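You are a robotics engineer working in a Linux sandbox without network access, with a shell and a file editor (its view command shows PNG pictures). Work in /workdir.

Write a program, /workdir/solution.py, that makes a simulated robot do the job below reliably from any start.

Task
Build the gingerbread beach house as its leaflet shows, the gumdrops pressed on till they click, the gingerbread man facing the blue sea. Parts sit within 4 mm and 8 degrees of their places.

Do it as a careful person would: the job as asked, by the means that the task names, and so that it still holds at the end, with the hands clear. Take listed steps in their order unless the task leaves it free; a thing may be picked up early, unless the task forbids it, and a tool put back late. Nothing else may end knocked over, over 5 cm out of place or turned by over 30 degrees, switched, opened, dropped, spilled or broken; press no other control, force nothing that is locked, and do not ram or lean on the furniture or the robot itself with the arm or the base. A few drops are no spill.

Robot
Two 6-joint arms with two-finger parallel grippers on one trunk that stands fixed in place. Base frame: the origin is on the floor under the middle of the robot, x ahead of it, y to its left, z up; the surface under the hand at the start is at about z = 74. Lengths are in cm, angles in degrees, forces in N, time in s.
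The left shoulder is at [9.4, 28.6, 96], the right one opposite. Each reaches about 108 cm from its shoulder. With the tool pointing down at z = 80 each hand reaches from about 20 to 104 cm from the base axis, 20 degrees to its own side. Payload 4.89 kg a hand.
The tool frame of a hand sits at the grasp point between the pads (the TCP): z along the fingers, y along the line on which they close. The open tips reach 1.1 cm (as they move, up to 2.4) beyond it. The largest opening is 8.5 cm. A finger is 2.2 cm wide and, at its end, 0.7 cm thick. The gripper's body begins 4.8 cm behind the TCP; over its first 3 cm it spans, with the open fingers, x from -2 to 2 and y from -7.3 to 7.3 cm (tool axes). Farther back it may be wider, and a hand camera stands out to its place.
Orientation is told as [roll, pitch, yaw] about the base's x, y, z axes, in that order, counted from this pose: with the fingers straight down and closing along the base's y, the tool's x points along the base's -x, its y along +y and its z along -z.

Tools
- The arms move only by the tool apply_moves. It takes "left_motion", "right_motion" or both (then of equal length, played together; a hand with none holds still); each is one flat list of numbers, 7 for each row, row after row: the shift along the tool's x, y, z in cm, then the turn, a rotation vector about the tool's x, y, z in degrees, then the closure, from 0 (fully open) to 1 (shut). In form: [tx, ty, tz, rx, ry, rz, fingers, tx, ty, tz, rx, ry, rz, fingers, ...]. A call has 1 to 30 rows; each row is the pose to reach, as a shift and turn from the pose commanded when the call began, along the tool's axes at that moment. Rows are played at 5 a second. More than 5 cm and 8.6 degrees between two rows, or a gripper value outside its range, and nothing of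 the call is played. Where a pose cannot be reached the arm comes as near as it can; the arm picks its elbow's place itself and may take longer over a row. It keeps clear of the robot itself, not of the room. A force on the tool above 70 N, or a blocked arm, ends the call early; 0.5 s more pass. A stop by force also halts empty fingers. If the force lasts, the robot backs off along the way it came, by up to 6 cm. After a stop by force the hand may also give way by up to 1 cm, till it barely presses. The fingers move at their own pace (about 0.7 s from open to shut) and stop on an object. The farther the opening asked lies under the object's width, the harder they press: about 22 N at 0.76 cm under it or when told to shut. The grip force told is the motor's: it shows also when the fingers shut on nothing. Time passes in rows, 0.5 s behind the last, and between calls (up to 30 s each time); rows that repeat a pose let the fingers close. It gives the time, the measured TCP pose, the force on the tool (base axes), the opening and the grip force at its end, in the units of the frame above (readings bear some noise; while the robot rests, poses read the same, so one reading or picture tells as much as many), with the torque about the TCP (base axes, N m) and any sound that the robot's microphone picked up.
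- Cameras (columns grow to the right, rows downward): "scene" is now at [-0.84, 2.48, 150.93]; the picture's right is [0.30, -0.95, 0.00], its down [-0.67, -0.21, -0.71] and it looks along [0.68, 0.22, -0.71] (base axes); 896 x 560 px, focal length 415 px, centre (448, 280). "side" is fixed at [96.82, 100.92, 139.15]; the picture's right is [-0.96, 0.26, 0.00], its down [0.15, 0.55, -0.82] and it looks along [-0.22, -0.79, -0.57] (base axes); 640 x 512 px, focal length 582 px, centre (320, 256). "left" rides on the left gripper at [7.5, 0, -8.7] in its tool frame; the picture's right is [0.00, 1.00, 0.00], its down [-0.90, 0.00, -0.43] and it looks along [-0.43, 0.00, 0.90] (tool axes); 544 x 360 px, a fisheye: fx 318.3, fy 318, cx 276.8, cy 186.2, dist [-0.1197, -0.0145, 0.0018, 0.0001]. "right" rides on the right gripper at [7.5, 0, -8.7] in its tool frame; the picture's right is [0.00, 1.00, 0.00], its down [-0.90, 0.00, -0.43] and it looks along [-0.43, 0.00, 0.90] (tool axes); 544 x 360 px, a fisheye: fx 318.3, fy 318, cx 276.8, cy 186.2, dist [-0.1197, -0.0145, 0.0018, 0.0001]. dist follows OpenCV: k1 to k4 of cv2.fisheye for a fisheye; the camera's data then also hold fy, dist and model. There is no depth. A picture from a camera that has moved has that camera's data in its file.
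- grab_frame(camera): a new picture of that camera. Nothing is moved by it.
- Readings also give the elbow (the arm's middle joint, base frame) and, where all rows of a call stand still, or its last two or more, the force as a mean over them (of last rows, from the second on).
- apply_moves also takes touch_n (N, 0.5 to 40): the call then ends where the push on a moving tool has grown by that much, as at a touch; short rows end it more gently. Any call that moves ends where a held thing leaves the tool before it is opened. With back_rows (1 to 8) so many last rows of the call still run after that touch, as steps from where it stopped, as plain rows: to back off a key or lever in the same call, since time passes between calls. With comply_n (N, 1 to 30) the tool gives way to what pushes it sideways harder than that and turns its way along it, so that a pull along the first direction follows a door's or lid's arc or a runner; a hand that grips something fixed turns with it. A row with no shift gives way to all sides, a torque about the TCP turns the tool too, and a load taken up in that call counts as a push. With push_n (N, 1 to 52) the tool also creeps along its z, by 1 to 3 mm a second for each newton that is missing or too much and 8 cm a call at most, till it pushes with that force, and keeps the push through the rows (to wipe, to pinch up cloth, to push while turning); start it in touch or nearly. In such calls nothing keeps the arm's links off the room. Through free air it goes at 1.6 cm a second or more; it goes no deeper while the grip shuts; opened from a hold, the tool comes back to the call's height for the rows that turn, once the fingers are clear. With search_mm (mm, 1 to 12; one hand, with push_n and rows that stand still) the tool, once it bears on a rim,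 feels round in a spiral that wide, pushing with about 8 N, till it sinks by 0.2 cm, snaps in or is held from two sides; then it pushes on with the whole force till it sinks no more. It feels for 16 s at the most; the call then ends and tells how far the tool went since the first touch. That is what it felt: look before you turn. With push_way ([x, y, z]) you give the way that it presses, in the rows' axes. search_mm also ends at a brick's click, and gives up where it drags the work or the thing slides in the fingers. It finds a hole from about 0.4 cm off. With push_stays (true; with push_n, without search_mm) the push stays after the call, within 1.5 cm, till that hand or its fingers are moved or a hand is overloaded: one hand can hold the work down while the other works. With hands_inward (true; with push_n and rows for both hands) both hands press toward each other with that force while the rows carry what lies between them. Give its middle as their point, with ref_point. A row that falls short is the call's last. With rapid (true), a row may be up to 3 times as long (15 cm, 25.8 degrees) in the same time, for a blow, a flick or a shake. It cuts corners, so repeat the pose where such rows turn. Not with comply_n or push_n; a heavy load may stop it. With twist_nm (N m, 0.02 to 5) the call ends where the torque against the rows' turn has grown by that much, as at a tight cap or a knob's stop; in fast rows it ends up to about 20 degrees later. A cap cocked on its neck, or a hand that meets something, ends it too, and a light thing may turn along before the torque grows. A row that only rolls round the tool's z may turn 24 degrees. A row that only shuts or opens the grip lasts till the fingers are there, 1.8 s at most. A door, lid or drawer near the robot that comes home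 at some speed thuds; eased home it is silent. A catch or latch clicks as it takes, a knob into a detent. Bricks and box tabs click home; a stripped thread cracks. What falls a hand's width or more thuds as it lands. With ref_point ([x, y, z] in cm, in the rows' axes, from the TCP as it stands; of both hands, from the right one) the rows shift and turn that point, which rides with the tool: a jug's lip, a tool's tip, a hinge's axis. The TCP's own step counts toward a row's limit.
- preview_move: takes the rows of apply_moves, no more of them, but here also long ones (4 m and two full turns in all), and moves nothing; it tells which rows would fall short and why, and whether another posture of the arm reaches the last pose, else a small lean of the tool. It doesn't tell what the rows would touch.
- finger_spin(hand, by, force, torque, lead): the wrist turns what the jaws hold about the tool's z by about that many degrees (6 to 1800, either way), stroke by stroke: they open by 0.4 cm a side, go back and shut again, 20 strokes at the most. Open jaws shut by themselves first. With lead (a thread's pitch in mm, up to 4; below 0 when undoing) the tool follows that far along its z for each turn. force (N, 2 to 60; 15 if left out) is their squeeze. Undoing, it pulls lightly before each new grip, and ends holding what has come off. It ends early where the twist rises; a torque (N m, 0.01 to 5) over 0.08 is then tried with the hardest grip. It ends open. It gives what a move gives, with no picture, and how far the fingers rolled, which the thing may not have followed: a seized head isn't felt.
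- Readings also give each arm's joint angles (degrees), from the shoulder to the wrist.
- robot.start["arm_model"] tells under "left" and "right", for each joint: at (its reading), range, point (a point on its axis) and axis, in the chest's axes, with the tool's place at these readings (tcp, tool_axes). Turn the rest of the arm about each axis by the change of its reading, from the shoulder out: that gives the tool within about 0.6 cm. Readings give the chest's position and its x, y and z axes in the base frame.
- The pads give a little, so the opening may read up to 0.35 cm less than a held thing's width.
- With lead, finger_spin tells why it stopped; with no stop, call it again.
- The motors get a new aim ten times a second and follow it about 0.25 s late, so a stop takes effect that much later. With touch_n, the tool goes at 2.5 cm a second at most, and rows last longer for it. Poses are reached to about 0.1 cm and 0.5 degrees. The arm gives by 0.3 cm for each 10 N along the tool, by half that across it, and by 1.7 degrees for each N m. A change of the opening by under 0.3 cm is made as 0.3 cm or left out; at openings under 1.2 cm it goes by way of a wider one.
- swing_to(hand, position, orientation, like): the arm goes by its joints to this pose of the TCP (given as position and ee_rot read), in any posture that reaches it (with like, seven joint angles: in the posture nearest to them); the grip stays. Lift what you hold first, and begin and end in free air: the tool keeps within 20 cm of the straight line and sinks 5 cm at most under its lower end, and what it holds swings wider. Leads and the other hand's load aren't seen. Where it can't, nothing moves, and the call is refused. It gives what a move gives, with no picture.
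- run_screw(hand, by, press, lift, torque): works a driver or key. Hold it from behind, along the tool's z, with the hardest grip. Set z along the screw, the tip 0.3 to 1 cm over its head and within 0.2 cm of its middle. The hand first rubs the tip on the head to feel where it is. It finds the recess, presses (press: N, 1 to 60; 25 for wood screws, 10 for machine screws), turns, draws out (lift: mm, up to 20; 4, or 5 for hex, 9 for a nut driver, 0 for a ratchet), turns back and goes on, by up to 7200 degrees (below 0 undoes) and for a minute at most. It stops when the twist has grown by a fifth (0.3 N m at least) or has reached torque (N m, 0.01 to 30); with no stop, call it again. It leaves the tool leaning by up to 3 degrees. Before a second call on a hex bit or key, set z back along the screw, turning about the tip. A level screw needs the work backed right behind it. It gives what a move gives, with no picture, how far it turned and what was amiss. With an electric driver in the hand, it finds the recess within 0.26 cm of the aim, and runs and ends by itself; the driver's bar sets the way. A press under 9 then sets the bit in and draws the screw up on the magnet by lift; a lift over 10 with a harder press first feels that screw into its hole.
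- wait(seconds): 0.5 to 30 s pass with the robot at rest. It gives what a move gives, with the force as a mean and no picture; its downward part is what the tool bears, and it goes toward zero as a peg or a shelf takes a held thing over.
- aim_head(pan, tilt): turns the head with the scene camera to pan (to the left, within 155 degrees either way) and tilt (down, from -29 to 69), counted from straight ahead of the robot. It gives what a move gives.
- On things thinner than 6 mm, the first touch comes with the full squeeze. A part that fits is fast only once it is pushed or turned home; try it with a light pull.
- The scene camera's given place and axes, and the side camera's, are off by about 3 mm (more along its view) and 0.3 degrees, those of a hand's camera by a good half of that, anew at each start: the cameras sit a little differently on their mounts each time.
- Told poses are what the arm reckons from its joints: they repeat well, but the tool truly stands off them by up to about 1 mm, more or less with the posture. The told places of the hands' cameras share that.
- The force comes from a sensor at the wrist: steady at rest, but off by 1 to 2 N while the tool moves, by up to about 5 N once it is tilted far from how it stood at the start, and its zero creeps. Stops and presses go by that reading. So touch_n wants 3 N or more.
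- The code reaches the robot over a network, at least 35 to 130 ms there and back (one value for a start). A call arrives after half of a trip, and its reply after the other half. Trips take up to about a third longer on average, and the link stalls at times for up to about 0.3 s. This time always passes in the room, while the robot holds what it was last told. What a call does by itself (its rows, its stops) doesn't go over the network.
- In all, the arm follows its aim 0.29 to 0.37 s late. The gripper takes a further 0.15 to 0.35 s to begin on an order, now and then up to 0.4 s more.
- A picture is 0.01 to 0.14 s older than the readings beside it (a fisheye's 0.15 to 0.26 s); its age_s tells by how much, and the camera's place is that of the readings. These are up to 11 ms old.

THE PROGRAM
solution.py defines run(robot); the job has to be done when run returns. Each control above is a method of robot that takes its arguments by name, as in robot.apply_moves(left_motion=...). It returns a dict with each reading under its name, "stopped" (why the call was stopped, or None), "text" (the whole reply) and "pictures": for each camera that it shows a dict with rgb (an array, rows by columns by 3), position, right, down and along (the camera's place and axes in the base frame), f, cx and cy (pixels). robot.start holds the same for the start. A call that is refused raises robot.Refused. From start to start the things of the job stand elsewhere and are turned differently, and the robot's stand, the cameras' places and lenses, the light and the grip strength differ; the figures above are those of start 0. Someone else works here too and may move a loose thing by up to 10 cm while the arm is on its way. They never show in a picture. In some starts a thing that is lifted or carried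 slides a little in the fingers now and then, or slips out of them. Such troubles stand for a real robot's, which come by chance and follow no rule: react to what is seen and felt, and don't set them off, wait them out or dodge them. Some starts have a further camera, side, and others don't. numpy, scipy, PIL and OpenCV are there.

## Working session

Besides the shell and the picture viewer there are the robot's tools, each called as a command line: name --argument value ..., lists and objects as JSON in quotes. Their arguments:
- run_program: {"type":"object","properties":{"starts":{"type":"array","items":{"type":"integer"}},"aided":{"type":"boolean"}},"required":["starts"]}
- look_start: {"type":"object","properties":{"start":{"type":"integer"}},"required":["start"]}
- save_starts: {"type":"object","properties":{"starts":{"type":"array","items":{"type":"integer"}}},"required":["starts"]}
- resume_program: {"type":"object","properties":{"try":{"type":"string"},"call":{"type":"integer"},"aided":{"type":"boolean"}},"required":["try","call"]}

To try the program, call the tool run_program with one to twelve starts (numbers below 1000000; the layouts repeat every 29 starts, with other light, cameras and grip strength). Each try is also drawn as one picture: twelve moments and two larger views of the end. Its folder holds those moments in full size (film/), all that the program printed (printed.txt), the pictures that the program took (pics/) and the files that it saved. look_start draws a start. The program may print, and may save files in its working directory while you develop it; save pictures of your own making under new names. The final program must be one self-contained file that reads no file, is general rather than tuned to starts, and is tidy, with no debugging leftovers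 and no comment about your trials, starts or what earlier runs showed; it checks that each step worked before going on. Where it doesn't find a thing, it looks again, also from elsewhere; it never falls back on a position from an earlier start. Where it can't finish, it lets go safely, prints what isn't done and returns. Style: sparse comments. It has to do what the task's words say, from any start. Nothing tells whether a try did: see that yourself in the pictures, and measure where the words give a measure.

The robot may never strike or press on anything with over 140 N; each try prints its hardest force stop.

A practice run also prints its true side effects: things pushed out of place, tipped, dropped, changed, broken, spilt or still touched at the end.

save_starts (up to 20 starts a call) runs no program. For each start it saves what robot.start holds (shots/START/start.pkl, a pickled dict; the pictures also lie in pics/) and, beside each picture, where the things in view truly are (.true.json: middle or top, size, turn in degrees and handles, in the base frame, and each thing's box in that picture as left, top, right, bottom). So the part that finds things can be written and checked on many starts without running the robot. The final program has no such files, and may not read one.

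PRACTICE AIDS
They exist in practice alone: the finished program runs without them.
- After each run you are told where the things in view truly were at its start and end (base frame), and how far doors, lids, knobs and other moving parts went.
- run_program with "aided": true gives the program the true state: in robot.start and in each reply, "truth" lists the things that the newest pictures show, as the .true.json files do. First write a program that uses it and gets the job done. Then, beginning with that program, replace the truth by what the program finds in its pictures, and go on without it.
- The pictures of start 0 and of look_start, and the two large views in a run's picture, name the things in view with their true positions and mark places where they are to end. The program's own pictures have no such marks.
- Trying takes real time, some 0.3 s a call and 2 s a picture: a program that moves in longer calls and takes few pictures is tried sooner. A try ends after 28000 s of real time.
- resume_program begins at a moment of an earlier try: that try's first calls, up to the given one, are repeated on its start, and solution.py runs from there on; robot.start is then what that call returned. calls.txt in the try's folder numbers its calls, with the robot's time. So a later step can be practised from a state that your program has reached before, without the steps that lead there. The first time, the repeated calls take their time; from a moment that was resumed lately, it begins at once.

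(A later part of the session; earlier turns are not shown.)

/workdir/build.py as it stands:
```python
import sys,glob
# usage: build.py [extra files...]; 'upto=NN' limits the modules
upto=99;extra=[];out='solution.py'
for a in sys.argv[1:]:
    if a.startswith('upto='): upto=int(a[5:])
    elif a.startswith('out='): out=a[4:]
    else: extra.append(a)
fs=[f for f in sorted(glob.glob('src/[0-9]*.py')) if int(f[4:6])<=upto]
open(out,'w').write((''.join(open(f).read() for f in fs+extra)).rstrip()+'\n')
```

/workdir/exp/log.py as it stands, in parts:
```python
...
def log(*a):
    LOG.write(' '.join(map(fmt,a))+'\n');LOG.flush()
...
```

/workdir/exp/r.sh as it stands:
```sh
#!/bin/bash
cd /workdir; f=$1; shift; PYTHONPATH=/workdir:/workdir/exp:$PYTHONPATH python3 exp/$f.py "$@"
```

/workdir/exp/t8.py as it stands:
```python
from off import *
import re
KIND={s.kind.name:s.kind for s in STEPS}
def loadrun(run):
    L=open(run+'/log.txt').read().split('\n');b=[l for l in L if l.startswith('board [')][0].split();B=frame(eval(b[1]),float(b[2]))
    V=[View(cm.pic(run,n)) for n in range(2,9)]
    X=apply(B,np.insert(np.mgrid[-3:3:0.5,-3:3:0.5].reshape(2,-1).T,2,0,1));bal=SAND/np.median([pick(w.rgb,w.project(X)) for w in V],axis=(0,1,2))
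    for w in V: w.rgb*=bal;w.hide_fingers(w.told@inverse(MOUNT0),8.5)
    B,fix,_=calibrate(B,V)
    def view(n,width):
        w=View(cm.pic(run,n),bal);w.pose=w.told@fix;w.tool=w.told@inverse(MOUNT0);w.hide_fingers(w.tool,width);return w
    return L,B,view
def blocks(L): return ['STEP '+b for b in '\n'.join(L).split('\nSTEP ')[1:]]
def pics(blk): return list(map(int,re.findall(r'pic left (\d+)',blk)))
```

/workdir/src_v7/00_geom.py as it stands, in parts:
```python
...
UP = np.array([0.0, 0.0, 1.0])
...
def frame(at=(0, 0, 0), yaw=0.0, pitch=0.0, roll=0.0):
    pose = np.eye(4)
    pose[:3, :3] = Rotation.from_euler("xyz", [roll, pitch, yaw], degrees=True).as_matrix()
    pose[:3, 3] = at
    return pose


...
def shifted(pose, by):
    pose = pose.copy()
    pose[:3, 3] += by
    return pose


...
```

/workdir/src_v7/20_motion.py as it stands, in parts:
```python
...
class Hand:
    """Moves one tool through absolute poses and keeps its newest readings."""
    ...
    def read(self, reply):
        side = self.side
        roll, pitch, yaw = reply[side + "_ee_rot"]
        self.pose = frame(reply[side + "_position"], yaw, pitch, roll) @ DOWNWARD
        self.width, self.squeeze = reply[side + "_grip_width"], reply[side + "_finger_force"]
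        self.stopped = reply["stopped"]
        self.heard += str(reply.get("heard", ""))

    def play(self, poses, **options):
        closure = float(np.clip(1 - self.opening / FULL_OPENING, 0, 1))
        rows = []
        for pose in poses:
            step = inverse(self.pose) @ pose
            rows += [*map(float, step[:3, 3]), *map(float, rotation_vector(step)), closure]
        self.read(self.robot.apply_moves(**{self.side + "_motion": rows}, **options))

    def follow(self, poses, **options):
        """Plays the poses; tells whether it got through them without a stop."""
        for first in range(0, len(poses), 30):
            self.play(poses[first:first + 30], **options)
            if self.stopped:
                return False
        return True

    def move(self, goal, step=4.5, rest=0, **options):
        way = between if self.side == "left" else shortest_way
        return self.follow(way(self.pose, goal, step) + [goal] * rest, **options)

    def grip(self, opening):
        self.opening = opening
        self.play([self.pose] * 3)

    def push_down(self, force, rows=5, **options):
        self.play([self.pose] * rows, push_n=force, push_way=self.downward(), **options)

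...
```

```bash
cd /workdir && grep -E "truth|^refound|^SEARCH|^new|^sightings" runs/027_start226/log.txt | tail -22 | cut -c1-170; grep -E "STEP palm top|found palm top" runs/027_start229/log.txt runs/027_start223/log.txt; awk '/STEP palm top/{f=1} f' runs/027_start223/log.txt | grep -v "pic left" | grep -v "^stock" | sed -n 3,24p | cut -c1-170; grep -h -A12 "^twisted" runs/02[37]_*/log.txt | grep -E "^twisted|^placed" | awk '/^twisted/{printf "\n%s %s ->",$2,$3;n=0;next} n++==0{printf " %s %s",$2,$4}'
```

```text
new? 0.0 0.0 [16.21,10.38,75.78]
new? 0.0 0.0 [6.92,-15.93,75.77]
sightings green gumdrop [(0.31, 0.79, 0), (0.28, 0.84, 89)]
new? 0.0 0.0 [8.64,-3.94,75.73]
new? 0.0 0.0 [-18.78,-18.4,74.82]
SEARCH surfboard 148
sightings surfboard [(0.01, 0.43, 0), (0.0, 0.34, 90), (0.0, 0.13, 0), (0.0, 0.0, 0)]
new? 0.0 0.42 [3.99,3.36,78.8]
new? 0.0 0.24 [2.86,4.94,76.9]
sightings surfboard [(0.12, 0.66, 16), (0.02, 0.55, 0), (0.0, 0.37, 87)]
new? 0.0 0.66 [3.99,3.49,79.06]
sightings surfboard [(0.07, 0.62, 17), (0.07, 0.62, 17), (0.0, 0.29, 0), (0.0, 0.19, 88)]
new? 0.0 0.65 [4.01,3.48,79.02]
refound surfboard 0.62 [4.01,3.48,79.02] -139.2 16.54
  truth cookie surfboard [4.03,3.46,78.9] -135.0 18
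SEARCH surfboard 197
sightings surfboard [(0.23, 0.81, 90), (0.18, 0.81, 90), (0.0, 0.19, 0), (0.0, 0.0, 0)]
new? 0.0 0.81 [-4.46,-8.25,75.13]
sightings surfboard [(0.31, 0.76, 90), (0.21, 0.76, 90), (0.14, 0.76, 90)]
new? 0.0 0.8 [-4.5,-8.22,75.12]
refound surfboard 0.76 [-4.5,-8.22,75.12] 139.31 90.35
  truth cookie surfboard [-4.45,-8.27,75.1] -41.0 90
runs/027_start229/log.txt:found palm top 0.57 [22.76,13.0,74.87] -90.07 0.0
runs/027_start229/log.txt:STEP palm top 0.13 [22.76,13.0,74.87] [-15.07,0.0,0.0] [-30.12,0.01,-0.01] 0.0
runs/027_start229/log.txt:STEP palm top 0.03 [7.14,11.96,87.61] [-8.29,0.74,-0.02] [-15.12,0.01,-0.01] 0.0
runs/027_start223/log.txt:found palm top 0.61 [23.28,10.32,74.95] -136.48 0.0
runs/027_start223/log.txt:STEP palm top 0.11 [23.28,10.32,74.95] [-31.48,0.0,0.0] [-0.16,0.04,0.02] 0.0
  #485 t913/1464 5  [23.31,10.31,81.83] F [-0.3,-0.3,-1.0] w 3.52 0.1   
relook 0.69 0.66 0.61 [0.03,-0.02,0.01] [0.01,0.01,-0.2]
  #487 t915/1467 3  [23.23,10.37,79.79] F [-0.4,-0.1,-0.3] w 2.93 0.1   
  #488 t917/1468 5 t5 [23.31,10.35,78.0] F [-0.1,-0.2,-0.4] w 2.93 0.1   
at grasp [0.03,0.02,0.05]
  #489 t919/1472 3  [23.31,10.34,78.0] F [-0.3,-0.2,-0.6] w 1.65 11.6   
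  #490 t921/1474 4  [23.31,10.37,82.04] F [-0.5,-0.6,-1.6] w 1.65 11.3   held [0.04,-0.01,2.34] y16 t0
  #491 t923/1477 8  [7.06,11.91,96.54] F [-0.1,-0.1,-0.9] w 1.65 11.4   held [0.03,0.01,2.34] y15 t0
in hand 0.61 [-0.08,-0.02,0.05] [0.03,0.75,-0.28]
  #493 t926/1481 8 t6 [7.18,11.91,92.97] F [-0.1,0.5,-0.5] w 1.65 12.2   held [0.04,0.0,2.37] y15 t0
  #494 t928/1483 5 t4 [7.09,11.96,92.13] F [0.4,-0.1,-0.4] w 1.65 11.9   held [-0.05,-0.01,2.33] y15 t0
short (0, 0) 1.54 [0.04,-0.02]
  #495 t931/1491 11 t4 [7.09,11.87,90.53] F [0.1,-0.4,-0.2] w 1.65 11.8 TOUCH11  held [-0.04,0.01,2.33] y16 t0
short (0, 0) -0.06 [-0.03,0.04]
twisted 0.52 -2.2
  #497 t932/1496 1  [7.09,11.87,90.58] F [-0.2,-0.9,0.2] w 1.56 10.9   held [-0.04,0.01,2.38] y22 t0
  #498 t934/1500 3  [7.1,11.87,90.51] F [-0.1,-0.3,-0.6] w 2.93 0.0   
  #499 t936/1502 6  [7.07,11.89,94.45] F [0.2,-0.4,-1.0] w 2.97 0.0   
  #501 t938/1504 5  [12.93,17.32,96.49] F [-0.1,-0.2,-1.0] w 2.93 0.0   
placed 0.76 [0.0,-0.05,0.05] [-0.37,-0.18,5.34] 0.43

STEP gingerbread man 11.72 [27.44,-5.87,76.12] [-135.24,56.0,0.0] [-135.22,55.99,-0.07] 0.0

0.55 -7.41 -> 0.74 [-0.79,-0.14,0.87]
0.61 7.49 -> 0.78 [-0.48,-0.41,-0.38]
0.6 -6.31 -> 0.77 [-0.13,-0.19,0.33]
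0.53 7.08 -> 0.71 [-0.54,0.14,-0.28]
0.54 -1.8 -> 0.75 [-0.55,-0.42,2.13]
0.52 0.49 -> 0.75 [-0.79,-0.09,-0.74]
0.53 7.21 -> 0.75 [-0.69,0.1,-0.48]
0.51 -0.55 -> 0.69 [-0.38,-0.16,-0.02]
0.52 -2.2 -> 0.76 [-0.37,-0.18,5.34]
0.52 0.26 -> 0.74 [-0.93,0.04,-0.39]
0.54 -0.07 -> 0.77 [-0.64,0.06,0.44]
0.48 -1.04 -> 0.76 [-0.52,-0.17,0.51]
0.58 -1.23 -> 0.72 [-0.57,0.51,1.79]
0.58 6.98 -> 0.75 [-0.66,-0.04,-0.31]
0.53 -1.12 -> 0.76 [-0.53,-0.66,6.68]
0.49 0.02 -> 0.73 [-1.02,0.17,0.0]
0.52 -1.72 -> 0.75 [-0.87,0.09,1.29]
0.49 -0.77 -> 0.72 [-0.39,-0.64,0.0]
0.57 -1.39 -> 0.74 [-0.4,-0.22,1.25]
```

```bash
cd /workdir && python3 - <<'E'
import glob,re
for f in sorted(glob.glob('runs/0[12]*/log.txt')):
    t=open(f).read()
    for m in re.finditer(r'STEP palm top.*?(?=\nSTEP|\Z)',t,re.S):
        s=m[0];ys=re.findall(r' w (\S+) (\S+) .*held \S+ y(-?\d+)',s)
        if ys and 'twisted' in s: print(f[5:17],s.split('\n')[0].split()[5][:12],' '.join(f'{int(y)%360}/{w}' for w,q,y in ys[:1]+ys[-2:]),ys[0][1],end=' | ' )
    
E
```

```text
016_start175 [-18.51,0.0, 315/1.71 315/1.71 315/1.71 10.5 | 016_start183 [-31.89,0.0, 90/1.68 91/1.68 90/1.68 12.8 | 016_start188 [-5.86,0.0,0 30/1.64 30/1.64 29/1.64 9.0 | 016_start190 [-8.86,0.0,0 210/1.63 211/1.63 210/1.63 11.1 | 016_start194 [-31.71,0.0, 15/1.64 15/1.64 17/1.64 8.2 | 020_start182 [-22.87,0.0, 30/1.65 30/1.65 29/1.65 14.3 | 020_start186 [-24.49,0.0, 315/1.69 315/1.69 315/1.73 9.6 | 020_start187 [-14.25,0.0, 285/1.64 285/1.64 286/1.64 11.8 | 020_start189 [-31.39,0.0, 135/1.7 135/1.7 135/1.7 11.3 | 020_start191 [-23.94,0.0, 195/1.64 195/1.64 196/1.64 10.5 | 020_start192 [-24.88,0.0, 315/1.68 315/1.68 315/1.68 14.0 | 020_start193 [5.28,0.0,0. 89/1.68 90/1.68 90/1.68 14.8 | 021_start195 [-29.83,0.0, 255/1.64 255/1.64 254/1.64 10.4 |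 021_start198 [-9.34,0.0,0 150/1.63 151/1.63 151/1.63 11.1 | 021_start200 [-14.93,0.0, 105/1.63 105/1.63 106/1.63 11.8 | 022_start197 [-29.9,0.0,0 195/1.68 202/1.61 202/1.61 6.8 | 023_start203 [-23.8,0.0,0 330/1.65 338/1.6 338/1.6 8.3 | 023_start205 [-17.16,0.0, 75/1.68 67/1.59 67/1.59 6.4 | 023_start207 [-10.2,0.0,0 105/1.65 113/1.61 113/1.61 6.7 | 023_start208 [-100.94,0.0 165/1.63 158/1.6 158/1.6 11.8 | 023_start209 [-1.77,0.0,0 151/1.63 150/1.63 152/1.63 10.2 | 023_start210 [-29.95,0.0, 255/1.63 255/1.63 254/1.63 8.7 | 023_start211 [-22.84,0.0, 29/1.63 22/1.56 22/1.56 14.4 | 023_start212 [-31.6,0.0,0 90/1.68 90/1.68 90/1.68 11.1 | 025_start215 [-24.36,0.0, 314/1.67 315/1.67 314/1.67 11.2 | 025_start220 [-23.86,0.0, 195/1.63 196/1.63 196/1.63 8.5 | 026_start213 [-4.11,0.0,0 150/1.64 150/1.64 150/1.64 12.7 | 026_start214 [-23.37,-6.5 29/3.53 30/1.69 29/1.69 0.1 | 026_start216 [-14.3,0.0,0 285/1.63 285/1.63 286/1.63 10.1 | 026_start217 [-20.31,-7.8 30/3.48 31/1.67 29/1.65 0.0 | 026_start218 [-26.89,0.1, 135/3.52 135/1.68 135/1.68 0.0 | 026_start219 [-18.44,-0.0 209/3.53 210/1.63 209/1.63 0.1 | 026_start222 [5.36,0.0,0. 89/1.72 90/1.72 90/1.72 9.1 | 027_start223 [-31.48,0.0, 16/1.65 16/1.65 22/1.56 11.3 | 027_start224 [-29.94,0.0, 255/1.67 255/1.67 254/1.65 8.6 | 027_start225 [-2.92,0.0,0 225/1.68 225/1.68 225/1.68 17.8 | 027_start226 [-30.06,0.0, 195/1.63 195/1.63 195/1.63 16.9 | 027_start227 [-9.3,0.0,0. 150/1.63 150/1.63 151/1.63 9.3 | 027_start228 [-32.53,0.0, 74/1.64 68/1.6 68/1.6 8.8 | 027_start229 [-15.07,0.0, 105/1.63 105/1.63 107/1.61 17.4 | 027_start229 [-8.29,0.74, 90/1.68 90/1.68 90/1.68 18.2 | 027_start230 [-22.46,0.0, 15/1.64 15/1.64 16/1.64 7.2 | 027_start231 [-14.63,0.0, 135/1.68 135/1.68 135/1.68 13.1 | 027_start232 [-23.64,0.0, 330/1.64 330/1.64 331/1.64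 8.9 | 
```

```bash
cd /workdir && for r in runs/027_*; do echo -n "${r: -3}: "; grep -h "^pressed" $r/log.txt | tr '\n' ' ' | cut -c1-200; echo; done; grep -h "HEARD" runs/027_*/log.txt | sed -E 's/.*HEARD ([^ ]*).*/\1/' | sort | uniq -c; for r in runs/027_*; do echo -n "${r: -3}: "; grep -E "^SCAN|^SEARCH|^STEP (rearr|drag)|SETBACK" $r/log.txt | cut -d' ' -f1-3 | tr '\n' ';' | cut -c1-300; echo; done
```

```text
223: pressed -0.07 snap pressed -0.1 snap pressed -0.11 snap pressed -0.05 snap 

224: pressed -0.01 snap pressed -0.06 snap pressed -0.06 snap pressed -0.05 snap 

225: pressed 0.01  pressed 0.03 snap pressed 0.01 snap pressed 0.02 snap pressed 0.04 snap 

226: pressed -0.09  pressed -0.01 snap pressed -0.03 snap pressed -0.04 snap pressed -0.06 snap 

227: pressed 0.08 snap pressed 0.02 snap pressed 0.04 snap pressed 0.05 snap 

228: pressed -0.05  pressed 0.01 snap pressed 0.03 snap pressed 0.02 snap pressed 0.02 snap 

229: pressed -0.08  pressed -0.02 snap pressed -0.04 snap pressed -0.06 snap pressed -0.07 snap 

230: pressed 0.01 snap pressed -0.01 snap pressed -0.02 snap pressed -0.02 snap 

231: pressed 0.1 snap pressed 0.11 snap pressed 0.09 snap pressed 0.11 snap 

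232: pressed -0.07  pressed -0.01 snap pressed -0.02 snap pressed -0.01 snap pressed -0.03 snap 

     40 snap
223: SCAN 48;STEP drag 5.56;SCAN 70;SEARCH deck 90;

224: 
225: 
226: SCAN 128;SEARCH surfboard 148;SETBACK the surfboard;SCAN 154;STEP rearrange surfboard;SCAN 177;SEARCH surfboard 197;SCAN 203;STEP rearrange surfboard;

227: SCAN 62;STEP rearrange red;SCAN 85;

228: 
229: SCAN 62;STEP rearrange red;SCAN 85;SETBACK the palm;SCAN 156;

230: 
231: 
232: SETBACK the roof;SCAN 92;SEARCH roof 112;SETBACK the gingerbread;SCAN 144;SEARCH gingerbread man;SCAN 170;STEP rearrange gingerbread;STEP rearrange gingerbread;SCAN 195;
```

View /workdir/runs/027_start232/film.png

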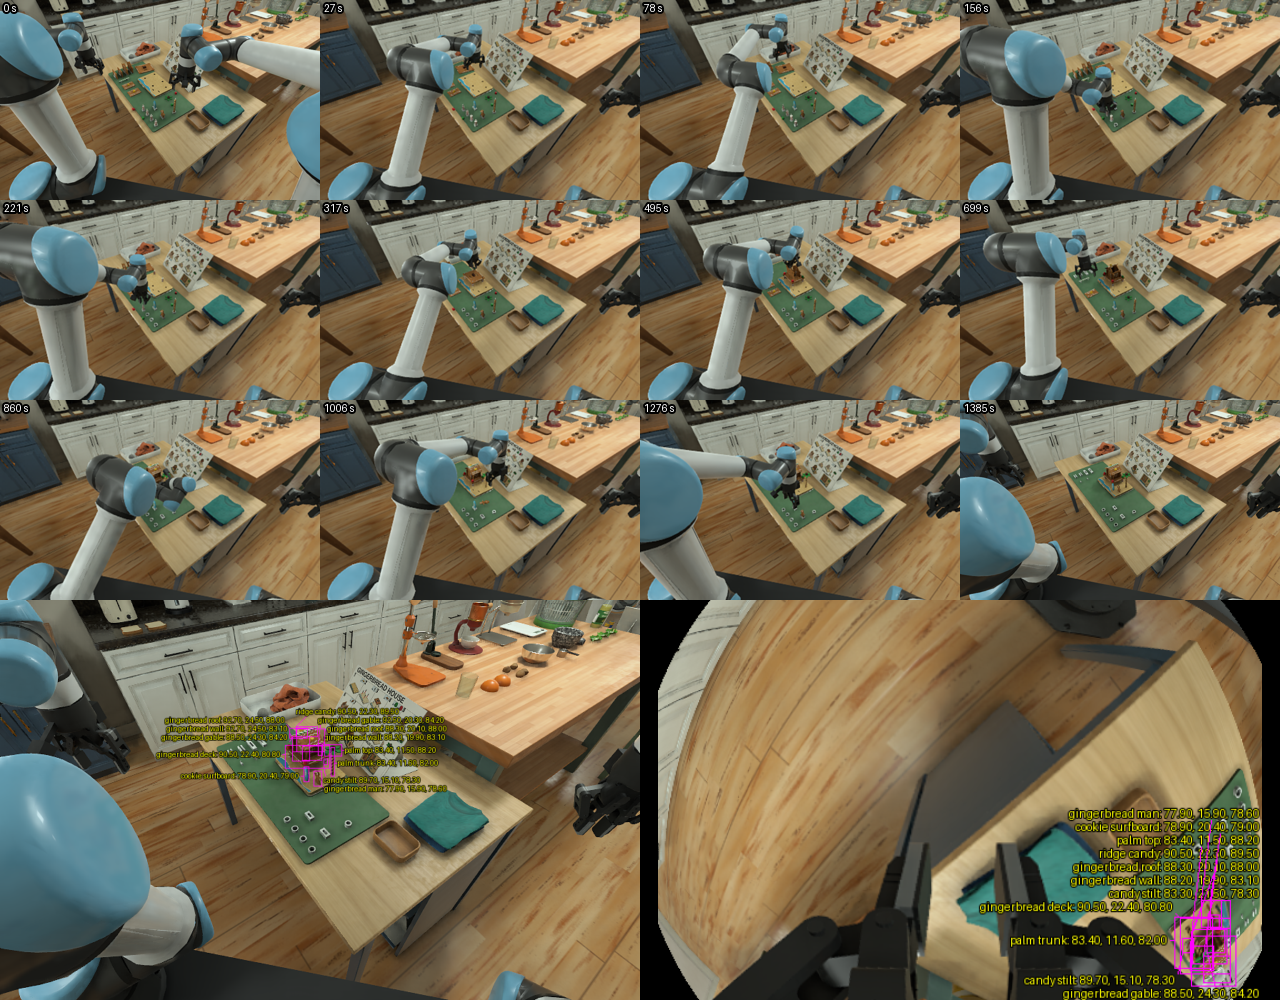

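```bash
cd /workdir && cat > exp/slides.py <<'E'
import glob,re,sys,numpy as np
n=0
for f in sorted(sum((glob.glob(f'runs/{p}*/log.txt') for p in sys.argv[1:]),[])):
    t=open(f).read();out=[];n+=1
    for s in t.split('\nSTEP ')[1:]:
        name=s.split(' [')[0].rsplit(' ',1)[0]
        H=[(np.array(eval(a)),int(b)) for a,b in re.findall(r'held (\S+) y\S+ t(\d+)',s.split('short')[0])]
        if name.startswith('rearr'): continue
        left='left the fingers' in s
        if left: out.append(name+' OUT');continue
        if not H or 'gumdrop' in name or 'roof' in name or 'ridge' in name:
            if 'SETBACK' in s and 'not where' not in s: out.append(name+' SB')
            continue
        sh=re.findall(r'^short \(0, 0\) (\S+)',s,re.M)
        d=max(np.linalg.norm(h-H[0][0]) for h,_ in H);tl=H[-1][1]
        if (d>.35 and d<3) or 3<tl<60 or ('SETBACK' in s and 'not where' not in s): out.append(f"{name} d{d:.1f} t{tl} n{len(re.findall('^short',s,re.M))}"+' SB'*('SETBACK' in s))
    if out: print(f[5:17],'; '.join(out))
print(n)
E
python3 exp/slides.py 016 020 021 022 023 027
```

```text
016_start183 gable d0.5 t0 n1
016_start187 stilt d0.1 t0 n18 SB
016_start190 gingerbread man d0.2 t2 n3 SB
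020_start182 red gumdrop OUT
020_start186 deck d0.1 t7 n0; surfboard d0.1 t1 n1 SB
020_start187 deck d0.1 t9 n0
020_start189 gable d0.6 t0 n7
020_start190 red gumdrop SB; red gumdrop SB; red gumdrop OUT
020_start191 surfboard d0.1 t0 n54 SB
020_start192 green gumdrop SB
020_start193 wall d0.6 t1 n2
021_start195 stilt OUT; red gumdrop OUT; gable OUT; palm trunk OUT; gingerbread man OUT; surfboard OUT
021_start196 stilt OUT; stilt OUT; red gumdrop OUT; wall OUT; palm trunk OUT; gingerbread man OUT; surfboard OUT
021_start197 stilt OUT; red gumdrop OUT; gable OUT; palm trunk OUT; gingerbread man OUT; surfboard OUT
021_start198 stilt OUT; red gumdrop SB; red gumdrop SB; red gumdrop SB; red gumdrop SB; red gumdrop SB; green gumdrop OUT; wall OUT; palm trunk OUT; gingerbread man OUT; surfboard OUT
021_start199 stilt OUT; stilt d0.1 t4 n3; red gumdrop OUT; gable OUT; palm trunk OUT; gingerbread man OUT; surfboard OUT
021_start200 stilt OUT; green gumdrop OUT; gable OUT; gable d62.6 t30 n0 SB; palm trunk OUT; gingerbread man OUT; surfboard OUT
021_start201 stilt OUT; green gumdrop OUT; gable OUT; palm trunk OUT; palm trunk d10.8 t2 n30 SB; gingerbread man OUT; surfboard OUT
021_start202 stilt OUT
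022_start197 gable OUT; gable d62.9 t32 n0 SB; palm trunk OUT; palm trunk SB; palm trunk SB; palm trunk SB; palm trunk SB; gingerbread man OUT; surfboard OUT
022_start198 deck OUT; red gumdrop SB; red gumdrop SB; red gumdrop SB; red gumdrop SB; gable OUT; gable d62.3 t19 n0 SB; palm trunk OUT; gingerbread man OUT; surfboard OUT
023_start204 stilt OUT
023_start209 roof OUT
023_start211 gingerbread man OUT; gingerbread man OUT
027_start226 surfboard d0.1 t0 n2 SB
027_start229 palm top d0.1 t0 n2 SB
027_start232 gingerbread man d0.1 t11 n45 SB
46
```

```bash
cd /workdir && cat exp/t49.py; grep -E "#43[0-9] pic|#42[0-9] pic|#44[0-9] pic|#45[0-2] pic" runs/027_start226/log.txt | tr '\n' ' '
```

```text
# crops: t49 "[(run,(u,v,z),half,[pics])]"
from t8 import *
ims=[]
for run,X,half,P in eval(sys.argv[1]):
    run=glob.glob(f'runs/{run}')[0];X=kit(*X);L,B,view=loadrun(run)
    V=[(n,view(n,8.5)) for n in P];N=nearest_views([v for _,v in V],X,4)
    for n,v in V:
        if v in N:
            im=np.clip(v.rgb,0,255).astype(np.uint8);c=v.project(X)
            im=cv2.resize(cv2.getRectSubPix(im,(2*half,2*half),tuple(c.tolist())),(330,330),interpolation=cv2.INTER_CUBIC);cv2.putText(im,f'{run[-3:]}:{n}',(4,16),0,.6,(255,255,0),2);ims.append(im)
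save('o.png',tile(ims,4))
  #421 pic left 117   #423 pic left 118   #429 pic left 119   #435 pic left 120   #437 pic left 121   #439 pic left 122   #441 pic left 123   #443 pic left 124   #445 pic left 125   #447 pic left 126   #449 pic left 127   #452 pic left 128 
```

```bash
cd /workdir && export OMP_NUM_THREADS=1 && exp/r.sh t49 "[('027*226',(4.05,2.5,79),80,[119,120,121,122]),('027*226',(4.05,2.5,79),70,[123,124,127,128])]" 2>&1 | tail -3
```

```text
(no output)
```

View /workdir/o.png

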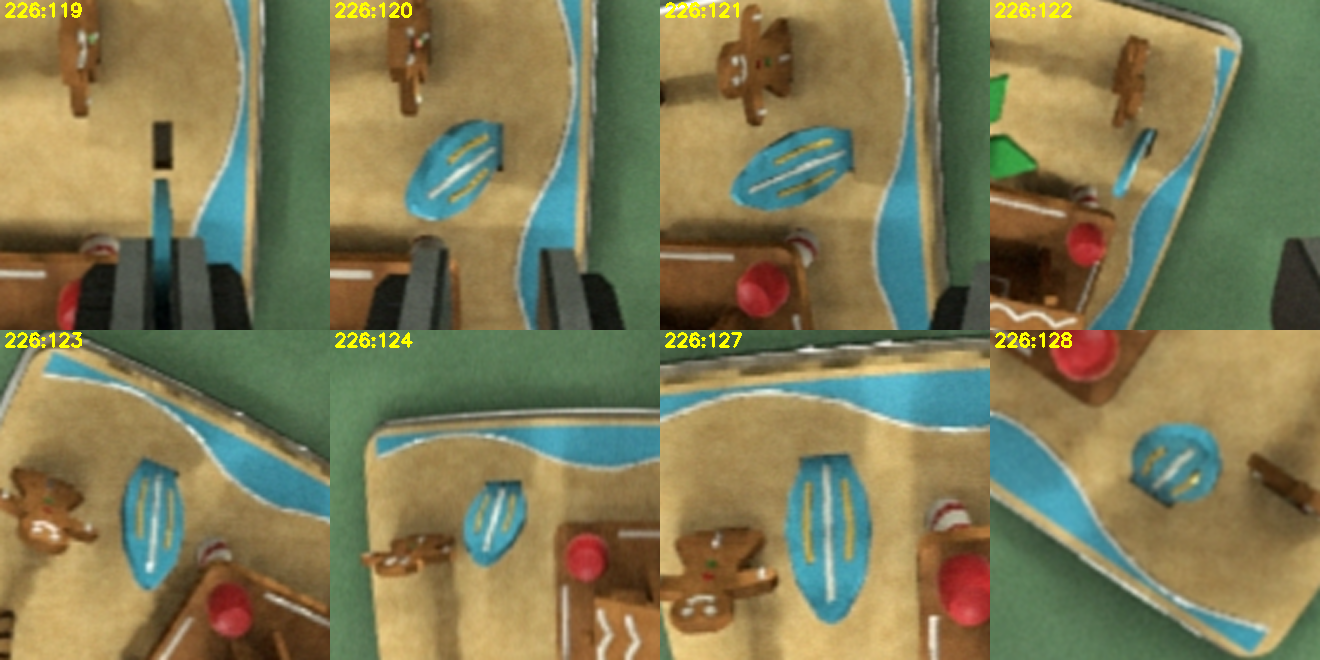

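```bash
cd /workdir && python3 - <<'E'
import glob,re,collections,numpy as np
D=collections.defaultdict(list)
for f in sorted(glob.glob('runs/02[0-7]*/log.txt')):
    for s in open(f).read().split('\nSTEP ')[1:]:
        name=s.split(' [')[0].rsplit(' ',1)[0];s=s.split('\nreview')[0]
        m=re.findall(r'^placed (\S+) \S+ \S+ (\S+)',s,re.M)
        if m and not name.startswith('rearr'): D[name].append((float(m[0][0]),len(m),'SETBACK' in s,f[5:8]+f[14:17]))
for k,v in D.items():
    ok=sorted(x for x in v if not x[2] and x[1]==1)
    print(k,len(v),'median',np.median([x[0] for x in v]),'low passes',[(x[0],x[3]) for x in ok[:5]],'second looks',sum(x[1]>1 and not x[2] for x in v),'SB',[(x[0],x[3]) for x in v if x[2]][:5])
E
awk '/STEP surfboard/{f=1} f' runs/020_start186/log.txt | grep -v "pic left" | grep -v ^stock | sed -n 8,22p | cut -c1-150; grep -E "truth|refound" runs/020_start186/log.txt | tail -3
```

```text
stilt 185 median 0.87 low passes [(0.68, '023204'), (0.76, '026217'), (0.78, '023204'), (0.78, '026219'), (0.79, '023211')] second looks 0 SB []
deck 45 median 0.82 low passes [(0.54, '021195'), (0.64, '021199'), (0.68, '020182'), (0.68, '021198'), (0.71, '020186')] second looks 0 SB []
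gable 78 median 0.82 low passes [(0.57, '021196'), (0.61, '021195'), (0.68, '021196'), (0.69, '027229'), (0.71, '021198')] second looks 1 SB []
wall 72 median 0.715 low passes [(0.48, '021196'), (0.49, '027231'), (0.52, '023211'), (0.53, '027231'), (0.56, '027230')] second looks 5 SB []
roof 74 median 0.815 low passes [(0.62, '023212'), (0.63, '023203'), (0.65, '023205'), (0.66, '020191'), (0.66, '020192')] second looks 1 SB []
ridge 36 median 0.835 low passes [(0.75, '026222'), (0.77, '021196'), (0.78, '021195'), (0.78, '026219'), (0.78, '027230')] second looks 0 SB []
palm trunk 39 median 0.82 low passes [(0.76, '023203'), (0.76, '023207'), (0.76, '026218'), (0.77, '023209'), (0.77, '026216')] second looks 0 SB [(0.15, '026221')]
palm top 39 median 0.75 low passes [(0.69, '023212'), (0.7, '026222'), (0.71, '020193'), (0.71, '023208'), (0.71, '026219')] second looks 0 SB [(0.76, '027229')]
gingerbread man 38 median 0.83 low passes [(0.61, '021196'), (0.61, '021201'), (0.68, '027225'), (0.75, '026222'), (0.76, '027232')] second looks 0 SB []
surfboard 34 median 0.81 low passes [(0.46, '027226'), (0.54, '027226'), (0.56, '021199'), (0.65, '021196'), (0.69, '020182')] second looks 0 SB [(0.46, '020186')]
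red gumdrop 2 median 0.0 low passes [] second looks 0 SB [(0.0, '021198'), (0.0, '022198')]
  #465 t818/1320 3  [18.62,-5.85,82.15] F [0.1,-0.7,0.5] w 0.5 24.4   
  #466 t820/1322 6  [18.13,-5.9,87.39] F [0.1,-0.4,-0.2] w 0.5 25.2   held [-0.46,-0.01,3.46] y-180 t0
  #467 t822/1325 7  [3.34,2.43,88.37] F [0.4,-0.7,0.1] w 0.5 24.5   held [-0.36,-0.02,3.45] y-180 t1
board again 0.52 [0.0,0.0,0.0]
  #469 t825/1328 8 t6 [3.92,2.43,84.85] F [-0.2,-0.5,0.4] w 0.5 24.7   held [-0.38,-0.03,3.43] y-180 t1
  #470 t826/1330 4 t4 [3.86,2.47,84.04] F [0.1,-0.6,0.7] w 0.5 24.5   held [-0.42,-0.06,3.52] y-180 t0
  #471 t829/1336 11 t4 [3.9,2.54,82.53] F [-0.5,-0.7,1.4] w 0.5 24.3 TOUCH11  held [-0.41,0.02,3.41] y-180 t1
short (0, 0) 0.05 [0.03,-0.05]
  #472 t831/1341 3  [3.9,2.54,82.53] F [-0.1,-0.5,0.6] w 1.8 0.0   
  #473 t833/1347 7  [3.1,2.47,88.15] F [-0.2,-0.6,0.0] w 1.8 0.0   
  #475 t835/1349 5  [3.06,-5.55,90.12] F [-0.2,-0.4,0.1] w 1.8 0.1   
placed 0.46 [-0.02,-0.71,-0.27] [1.8,-0.32,-0.27] 0.19
  #477 t839/1353 13  [4.8,4.33,90.08] F [-0.1,-0.6,0.4] w 1.8 0.0   
  #479 t844/1358 22  [4.6,0.72,90.16] F [0.2,-0.9,0.3] w 1.8 0.1   
placed 0.66 [-0.08,-0.65,-0.16] [8.19,-0.49,0.44] 0.24
refound deck 0.29 [-25.93,10.76,76.03] 23.95 0.04
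refound green gumdrop 0.89 [11.67,-10.07,75.81] -0.02 0.0
```

```bash
cd /workdir && for k in surfboard "gingerbread man" trunk; do echo $k; grep -h "^END.*$k" runs/01[5-9]_*/log.txt runs/02*/log.txt | awk '{printf "%s ",$NF}'; echo; done; grep "^END.*surfboard" runs/01[5-9]_*/log.txt runs/02*/log.txt | awk '$NF>1' | cut -c6-17,27-100; python3 - <<'E'
import glob,re
for f in sorted(glob.glob('runs/02[0-7]*/log.txt')):
    for s in open(f).read().split('\nSTEP ')[1:]:
        if s.startswith('surfboard'):
            a=s.split('\nreview')[0];m=re.findall(r'^placed (\S+) \S+ \[([^,]+)',a,re.M);sh=re.findall(r'^short \S+ \S+ (\S+) \[',a,re.M)
            F=re.findall(r't4 \S+ F (\S+)',a)
            if m: print(f[14:17],sh[-1] if sh else '',F[-1][1:-1].split(',')[2],m[0][0],m[0][1],end=' | ')
E
```

```text
surfboard
0 5 0 0 0 0 5 0 0 0 0 0 0 0 0 0 0 0 1 0 0 0 5 1 0 90 90 0 0 0 0 0 0 0 0 0 0 0 6 0 0 0 3 0 0 86 0 0 0 0 0 1 0 0 0 0 
gingerbread man
0 0 0 0 0 0 0 0 0 0 0 0 0 0 125 0 0 0 0 0 0 0 0 0 0 125 0 0 0 0 0 0 0 0 97 0 0 0 0 0 0 0 0 0 0 0 0 0 0 0 0 0 0 0 0 0 
trunk
0 0 0 0 0 0 0 0 0 0 0 0 0 0 0 0 0 0 0 0 0 0 0 0 0 0 82 0 0 0 0 0 0 0 0 0 0 0 0 0 0 0 0 0 97 0 0 0 0 0 0 0 0 0 0 0 
015_start148END cookie surfboard [9.58,-7.13,79.0] -135.0 5
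015_start156END cookie surfboard [9.65,-6.49,79.0] -135.0 5
020_start192END cookie surfboard [9.58,-6.42,79.0] -135.0 5
022_start197END cookie surfboard [18.07,-7.41,75.2] -133.0 90
022_start198END cookie surfboard [18.35,-7.84,75.2] -122.0 90
026_start213END cookie surfboard [24.29,-15.61,78.6] -135.0 6
026_start218END cookie surfboard [9.58,-6.56,79.1] -135.0 3
026_start222END cookie surfboard [17.01,-12.71,76.2] -157.0 86
182 -0.01 1.2 0.69 -0.6 | 186 0.05 1.4 0.46 1.8 | 186 -0.11 1.3 0.89 0.54 | 187 0.02 0.3 0.81 1.22 | 189 0.01 1.5 0.9 0.46 | 192 0.02 1.2 0.76 -3.57 | 193 0.02 1.5 0.79 -0.99 | 196 -0.19 2.9 0.65 -0.54 | 199 0.11 0.6 0.56 -1.06 | 203 0.03 1.6 0.87 0.72 | 205 -0.02 0.2 0.9 -0.24 | 207 0.02 0.9 0.85 -0.23 | 208 0.03 0.7 0.71 0.16 | 209 -0.06 2.0 0.86 0.6 | 210 0.02 1.1 0.83 0.51 | 212 0.07 0.4 0.75 -0.3 | 215 -0.02 -2.0 0.83 -0.28 | 220 0.02 0.0 0.86 -0.04 | 214 -0.02 0.5 0.87 0.26 | 216 0.0 0.7 0.81 0.38 | 218 0.01 -0.2 0.86 -2.08 | 219 0.02 1.9 0.78 0.69 | 221 -0.02 1.5 0.78 -0.05 | 223 0.03 0.4 0.81 0.08 | 224 0.04 -0.1 0.86 0.17 | 225 -0.06 2.5 0.74 0.26 | 226 -0.04 -0.2 0.46 1.09 | 226 -0.01 1.4 0.54 0.33 | 227 0.05 0.6 0.74 -0.1 | 228 0.01 1.9 0.83 -1.19 | 229 0.04 1.4 0.81 0.82 | 230 0.01 1.4 0.8 0.79 | 231 0.03 -0.3 0.88 0.43 | 232 -0.02 0.6 0.76 0.66 | 
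```

```bash
cd /workdir && sed -n 430,436p runs/027_start226/calls.txt | cut -c1-150 && cat > exp/pat.py <<'E'
def run(robot):
    class R:
        start=robot.start;T=None
        def apply_moves(s,**k):
            o=robot.apply_moves(**k);s.T=o.get('truth') or s.T;return o
    r=R();h=Hand(r,'left');k=np.sqrt(.5)
    def st():
        t=[t for t in r.T if 'surf' in t['name']][0];c=t['centre']
        return f"v{k*(c[0]-80)-k*(c[1]-25):.2f} t{t['tilt']} w{h.width}"
    seat=h.pose.copy();rng=np.random.default_rng(1)
    for i in range(14):
        out=[]
        if i:
            h.grip(0.15);h.move(shifted(seat,1.0*UP),step=.5)
            off=[-.12,.12,-.06,.06,0,-.18,.18][i%7];out.append(f'off{off}')
            g=seat@frame((0,off,0))
            h.follow([shifted(g,z*UP) for z in np.arange(.9,-.41,-.2)],touch_n=4)
        h.grip(1.8);out.append(st());h.grip(1.8);out.append(st())
        h.grip(0.85);out.append(st());h.grip(1.8);out.append(st());h.grip(1.8);out.append(st())
        print(i,' | '.join(out))
        h.move(seat,step=.3)
E
python3 build.py upto=20 exp/pat.py
```

```text
430 748.6 s apply_moves
431 750.4 s apply_moves
432 753.3 s apply_moves
433 755.0 s apply_moves
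434 757.1 s apply_moves
435 757.2 s grab_frame
436 759.0 s apply_moves
```

resume_program --try "027_start226" --call 432 --aided true

```text
start 226: the program ran to its end; ended at 944 s after 123 calls; force stops 0; side effects: none; picture: runs/028_start226/film.png
truly, at the start (base frame, cm): candy stilt middle [59.9, 22.8, 77.9], turned -135.0 degrees; candy stilt middle [56.5, 19.4, 77.9], turned -135.0 degrees; candy stilt middle [53.1, 16.1, 77.9], turned -135.0 degrees; candy stilt middle [49.7, 12.7, 77.9], turned -135.0 degrees; gingerbread deck middle [107.2, 32.2, 76.0], turned -136.0 degrees; gingerbread gable middle [100.5, 44.5, 79.8], turned -135.0 degrees; gingerbread wall middle [94.0, 51.0, 77.6], turned -135.0 degrees; gingerbread roof middle [78.4, 43.6, 75.8], turned 63.0 degrees; gingerbread gable middle [97.2, 47.7, 79.8], turned -135.0 degrees; gingerbread wall middle [90.7, 54.2, 77.6], turned -135.0 degrees; gingerbread roof middle [75.4, 33.8, 75.8], turned -135.0 degrees; ridge candy middle [87.1, 45.5, 76.2], turned -135.0 degrees; palm trunk middle [61.3, 3.0, 81.6], turned -135.0 degrees; palm top middle [68.3, -2.3, 75.6], turned 165.0 degrees; cookie surfboard middle [62.6, 15.9, 78.6], turned -135.0 degrees; gingerbread man middle [56.4, 9.8, 78.3], turned -135.0 degrees
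truly, at the end (base frame, cm): candy stilt middle [83.3, 21.5, 78.3], turned -120.0 degrees; candy stilt middle [91.4, 29.6, 78.3], turned -136.0 degrees; candy stilt middle [89.7, 15.1, 78.3], turned -137.0 degrees; candy stilt middle [97.8, 23.2, 78.3], turned -121.0 degrees; gingerbread deck middle [90.5, 22.4, 80.8], turned -135.0 degrees; gingerbread gable middle [88.5, 24.3, 84.2], turned -135.0 degrees; gingerbread wall middle [88.3, 20.1, 83.1], turned 135.0 degrees; gingerbread roof middle [88.3, 20.2, 88.0], turned 45.0 degrees; gingerbread gable middle [92.6, 20.3, 84.2], turned -135.0 degrees; gingerbread wall middle [92.8, 24.6, 83.1], turned 134.0 degrees; gingerbread roof middle [92.8, 24.5, 88.0], turned -135.0 degrees; ridge candy middle [90.5, 22.4, 89.5], turned -135.0 degrees; palm trunk middle [83.4, 11.6, 82.0], turned -120.0 degrees; palm top middle [83.5, 11.6, 88.2], turned -165.0 degrees; cookie surfboard middle [78.9, 20.5, 79.0], turned -135.0 degrees; gingerbread man middle [77.9, 15.9, 78.6], turned -135.0 degrees
0 v2.90 t5 w1.81 | v2.90 t5 w1.81 | v2.62 t1 w0.8 | v2.90 t5 w1.81 | v2.90 t5 w1.81
1 off0.12 | v2.76 t5 w1.81 | v2.76 t5 w1.81 | v2.47 t0 w0.8 | v2.76 t5 w1.81 | v2.76 t5 w1.81
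2 off-0.06 | v2.69 t1 w1.81 | v2.62 t0 w1.81 | v2.62 t0 w0.8 | v2.62 t0 w1.81 | v2.62 t0 w1.81
3 off0.06 | v2.83 t5 w1.81 | v2.83 t5 w1.81 | v2.40 t1 w0.8 | v2.90 t5 w1.81 | v2.90 t5 w1.81
4 off0 | v2.40 t1 w1.81 | v2.47 t0 w1.81 | v2.47 t0 w0.8 | v2.47 t0 w1.81 | v2.47 t0 w1.81
5 off-0.18 | v2.62 t0 w1.81 | v2.62 t0 w1.81 | v2.62 t0 w0.8 | v2.62 t0 w1.81 | v2.62 t0 w1.81
6 off0.18 | v2.55 t2 w1.81 | v2.55 t2 w1.81 | v2.40 t1 w0.8 | v2.26 t2 w1.81 | v2.26 t2 w1.81
7 off-0.12 | v2.62 t0 w1.81 | v2.62 t0 w1.81 | v2.62 t0 w0.8 | v2.62 t0 w1.81 | v2.62 t0 w1.81
8 off0.12 | v2.19 t3 w1.81 | v2.19 t3 w1.81 | v2.47 t0 w0.8 | v2.33 t2 w1.81 | v2.33 t2 w1.81
9 off-0.06 | v2.55 t0 w1.81 | v2.55 t0 w1.81 | v2.55 t0 w0.8 | v2.55 t0 w1.81 | v2.55 t0 w1.81
10 off0.06 | v2.47 t0 w1.81 | v2.47 t0 w1.81 | v2.47 t0 w0.8 | v2.47 t0 w1.81 | v2.47 t0 w1.81
11 off0 | v2.62 t0 w1.81 | v2.62 t0 w1.81 | v2.62 t0 w0.8 | v2.62 t0 w1.81 | v2.62 t0 w1.81
12 off-0.18 | v2.69 t0 w1.81 | v2.69 t0 w1.81 | v2.69 t0 w0.8 | v2.69 t0 w1.81 | v2.69 t0 w1.81
13 off0.18 | v2.40 t0 w1.81 | v2.40 t0 w1.81 | v2.40 t0 w0.8 | v2.40 t0 w1.81 | v2.40 t0 w1.81
```

```bash
cd /workdir && cat > exp/pat.py <<'E'
def run(robot):
    class R:
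        start=robot.start;T=None
        def apply_moves(s,**k):
            o=robot.apply_moves(**k);s.T=o.get('truth') or s.T;return o
    r=R();h=Hand(r,'left');k=np.sqrt(.5)
    def T(): return [t for t in r.T if 'surf' in t['name']][0]
    def uv(c): return -k*(c[0]-80)-k*(c[1]-25),k*(c[0]-80)-k*(c[1]-25)
    seat=h.pose.copy();res={}
    for i in range(12):
      for var in 'ABCD':
        h.grip(0.15);h.move(shifted(seat,1.0*UP),step=.5)
        off=[.06,.12,0,.18,-.1,.09][i%6]
        g=seat@frame((0,off,0))
        h.follow([shifted(g,z*UP) for z in np.arange(.9,-.41,-.2)],touch_n=4)
        if var=='B': h.push_down(10)
        if var=='C': h.play([shifted(h.pose,.25*UP)]*2)
        if var=='D': h.push_down(3,comply_n=1)
        c=T()['centre'];h.grip(2.4);h.grip(2.4);t=T()
        res.setdefault(var,[]).append(f"{t['tilt']*(1 if uv(t['centre'])[1]>2.52 else -1)}({uv(c)[0]:.2f},{uv(c)[1]:.2f},{c[2]})")
        h.move(seat,step=.3)
    for v in res: print(v,' '.join(res[v]))
E
python3 build.py upto=20 exp/pat.py
```

```text
(no output)
```

resume_program --try "027_start226" --call 432 --aided true

```text
start 226: the program ran to its end; ended at 1263 s after 324 calls; force stops 0; side effects: none; picture: runs/029_start226/film.png
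truly, at the start (base frame, cm): candy stilt middle [59.9, 22.8, 77.9], turned -135.0 degrees; candy stilt middle [56.5, 19.4, 77.9], turned -135.0 degrees; candy stilt middle [53.1, 16.1, 77.9], turned -135.0 degrees; candy stilt middle [49.7, 12.7, 77.9], turned -135.0 degrees; gingerbread deck middle [107.2, 32.2, 76.0], turned -136.0 degrees; gingerbread gable middle [100.5, 44.5, 79.8], turned -135.0 degrees; gingerbread wall middle [94.0, 51.0, 77.6], turned -135.0 degrees; gingerbread roof middle [78.4, 43.6, 75.8], turned 63.0 degrees; gingerbread gable middle [97.2, 47.7, 79.8], turned -135.0 degrees; gingerbread wall middle [90.7, 54.2, 77.6], turned -135.0 degrees; gingerbread roof middle [75.4, 33.8, 75.8], turned -135.0 degrees; ridge candy middle [87.1, 45.5, 76.2], turned -135.0 degrees; palm trunk middle [61.3, 3.0, 81.6], turned -135.0 degrees; palm top middle [68.3, -2.3, 75.6], turned 165.0 degrees; cookie surfboard middle [62.6, 15.9, 78.6], turned -135.0 degrees; gingerbread man middle [56.4, 9.8, 78.3], turned -135.0 degrees
truly, at the end (base frame, cm): candy stilt middle [83.4, 21.5, 78.3], turned -120.0 degrees; candy stilt middle [91.4, 29.6, 78.3], turned -136.0 degrees; candy stilt middle [89.7, 15.1, 78.3], turned -137.0 degrees; candy stilt middle [97.8, 23.2, 78.3], turned -121.0 degrees; gingerbread deck middle [90.5, 22.4, 80.8], turned -135.0 degrees; gingerbread gable middle [88.6, 24.3, 84.2], turned -135.0 degrees; gingerbread wall middle [88.3, 20.2, 83.1], turned 135.0 degrees; gingerbread roof middle [88.3, 20.2, 88.0], turned 45.0 degrees; gingerbread gable middle [92.6, 20.3, 84.2], turned -135.0 degrees; gingerbread wall middle [92.9, 24.6, 83.1], turned 134.0 degrees; gingerbread roof middle [92.8, 24.5, 88.0], turned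 -135.0 degrees; ridge candy middle [90.5, 22.4, 89.5], turned -135.0 degrees; palm trunk middle [83.4, 11.7, 82.0], turned -120.0 degrees; palm top middle [83.5, 11.6, 88.2], turned -165.0 degrees; cookie surfboard middle [79.0, 20.5, 79.0], turned -135.0 degrees; gingerbread man middle [78.0, 16.0, 78.6], turned -135.0 degrees
A 8(4.03,2.47,79.0) 0(3.96,2.40,79.0) 0(3.96,2.55,79.1) 0(4.03,2.33,79.1) 0(4.03,2.62,79.1) 0(4.03,2.47,79.1) 0(4.10,2.40,79.1) 0(3.96,2.40,79.0) 0(4.03,2.47,79.1) 7(3.96,2.40,79.1) 0(4.03,2.62,79.1) 0(3.96,2.40,79.1)
B 8(4.03,2.62,79.0) 0(3.96,2.40,79.0) 0(3.96,2.55,79.0) 0(3.96,2.40,79.0) 0(3.96,2.55,79.0) 0(4.10,2.40,79.0) 8(3.96,2.40,79.0) 8(3.96,2.40,79.0) 0(3.96,2.55,79.1) 0(3.96,2.40,79.0) 0(4.03,2.62,79.0) 0(3.96,2.40,79.0)
C 0(4.03,2.47,79.5) 0(3.96,2.40,79.6) 0(4.03,2.62,79.5) 0(3.96,2.40,79.7) 0(3.96,2.55,79.5) 0(4.03,2.47,79.5) 0(3.96,2.40,79.4) 0(3.96,2.40,79.5) 0(3.96,2.55,79.5) 0(3.96,2.40,79.4) 0(4.03,2.62,79.5) 0(3.96,2.40,79.5)
D 0(3.96,2.40,79.0) 0(3.96,2.40,79.1) 0(4.03,2.62,79.0) 7(4.03,2.33,79.5) 0(4.03,2.62,79.1) 0(4.03,2.33,79.1) 2(3.96,2.40,79.0) 0(3.96,2.40,79.0) 0(3.96,2.40,79.1) 0(3.96,2.40,79.1) 0(3.96,2.55,79.1) 0(4.03,2.47,79.1)
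```

```bash
cd /workdir && python3 - <<'E'
s=open('exp/pat.py').read()
s=s.replace("range(12)","range(30)").replace("'ABCD'","'CE'").replace("if var=='D': h.push_down(3,comply_n=1)","if var=='E': h.play([shifted(h.pose,.08*UP)]*2)")
s=s.replace("({uv(c)[0]:.2f},{uv(c)[1]:.2f},{c[2]})","/{c[2]-79:.1f}")
open('exp/pat.py','w').write(s)
E
python3 build.py upto=20 exp/pat.py
```

```text
(no output)
```

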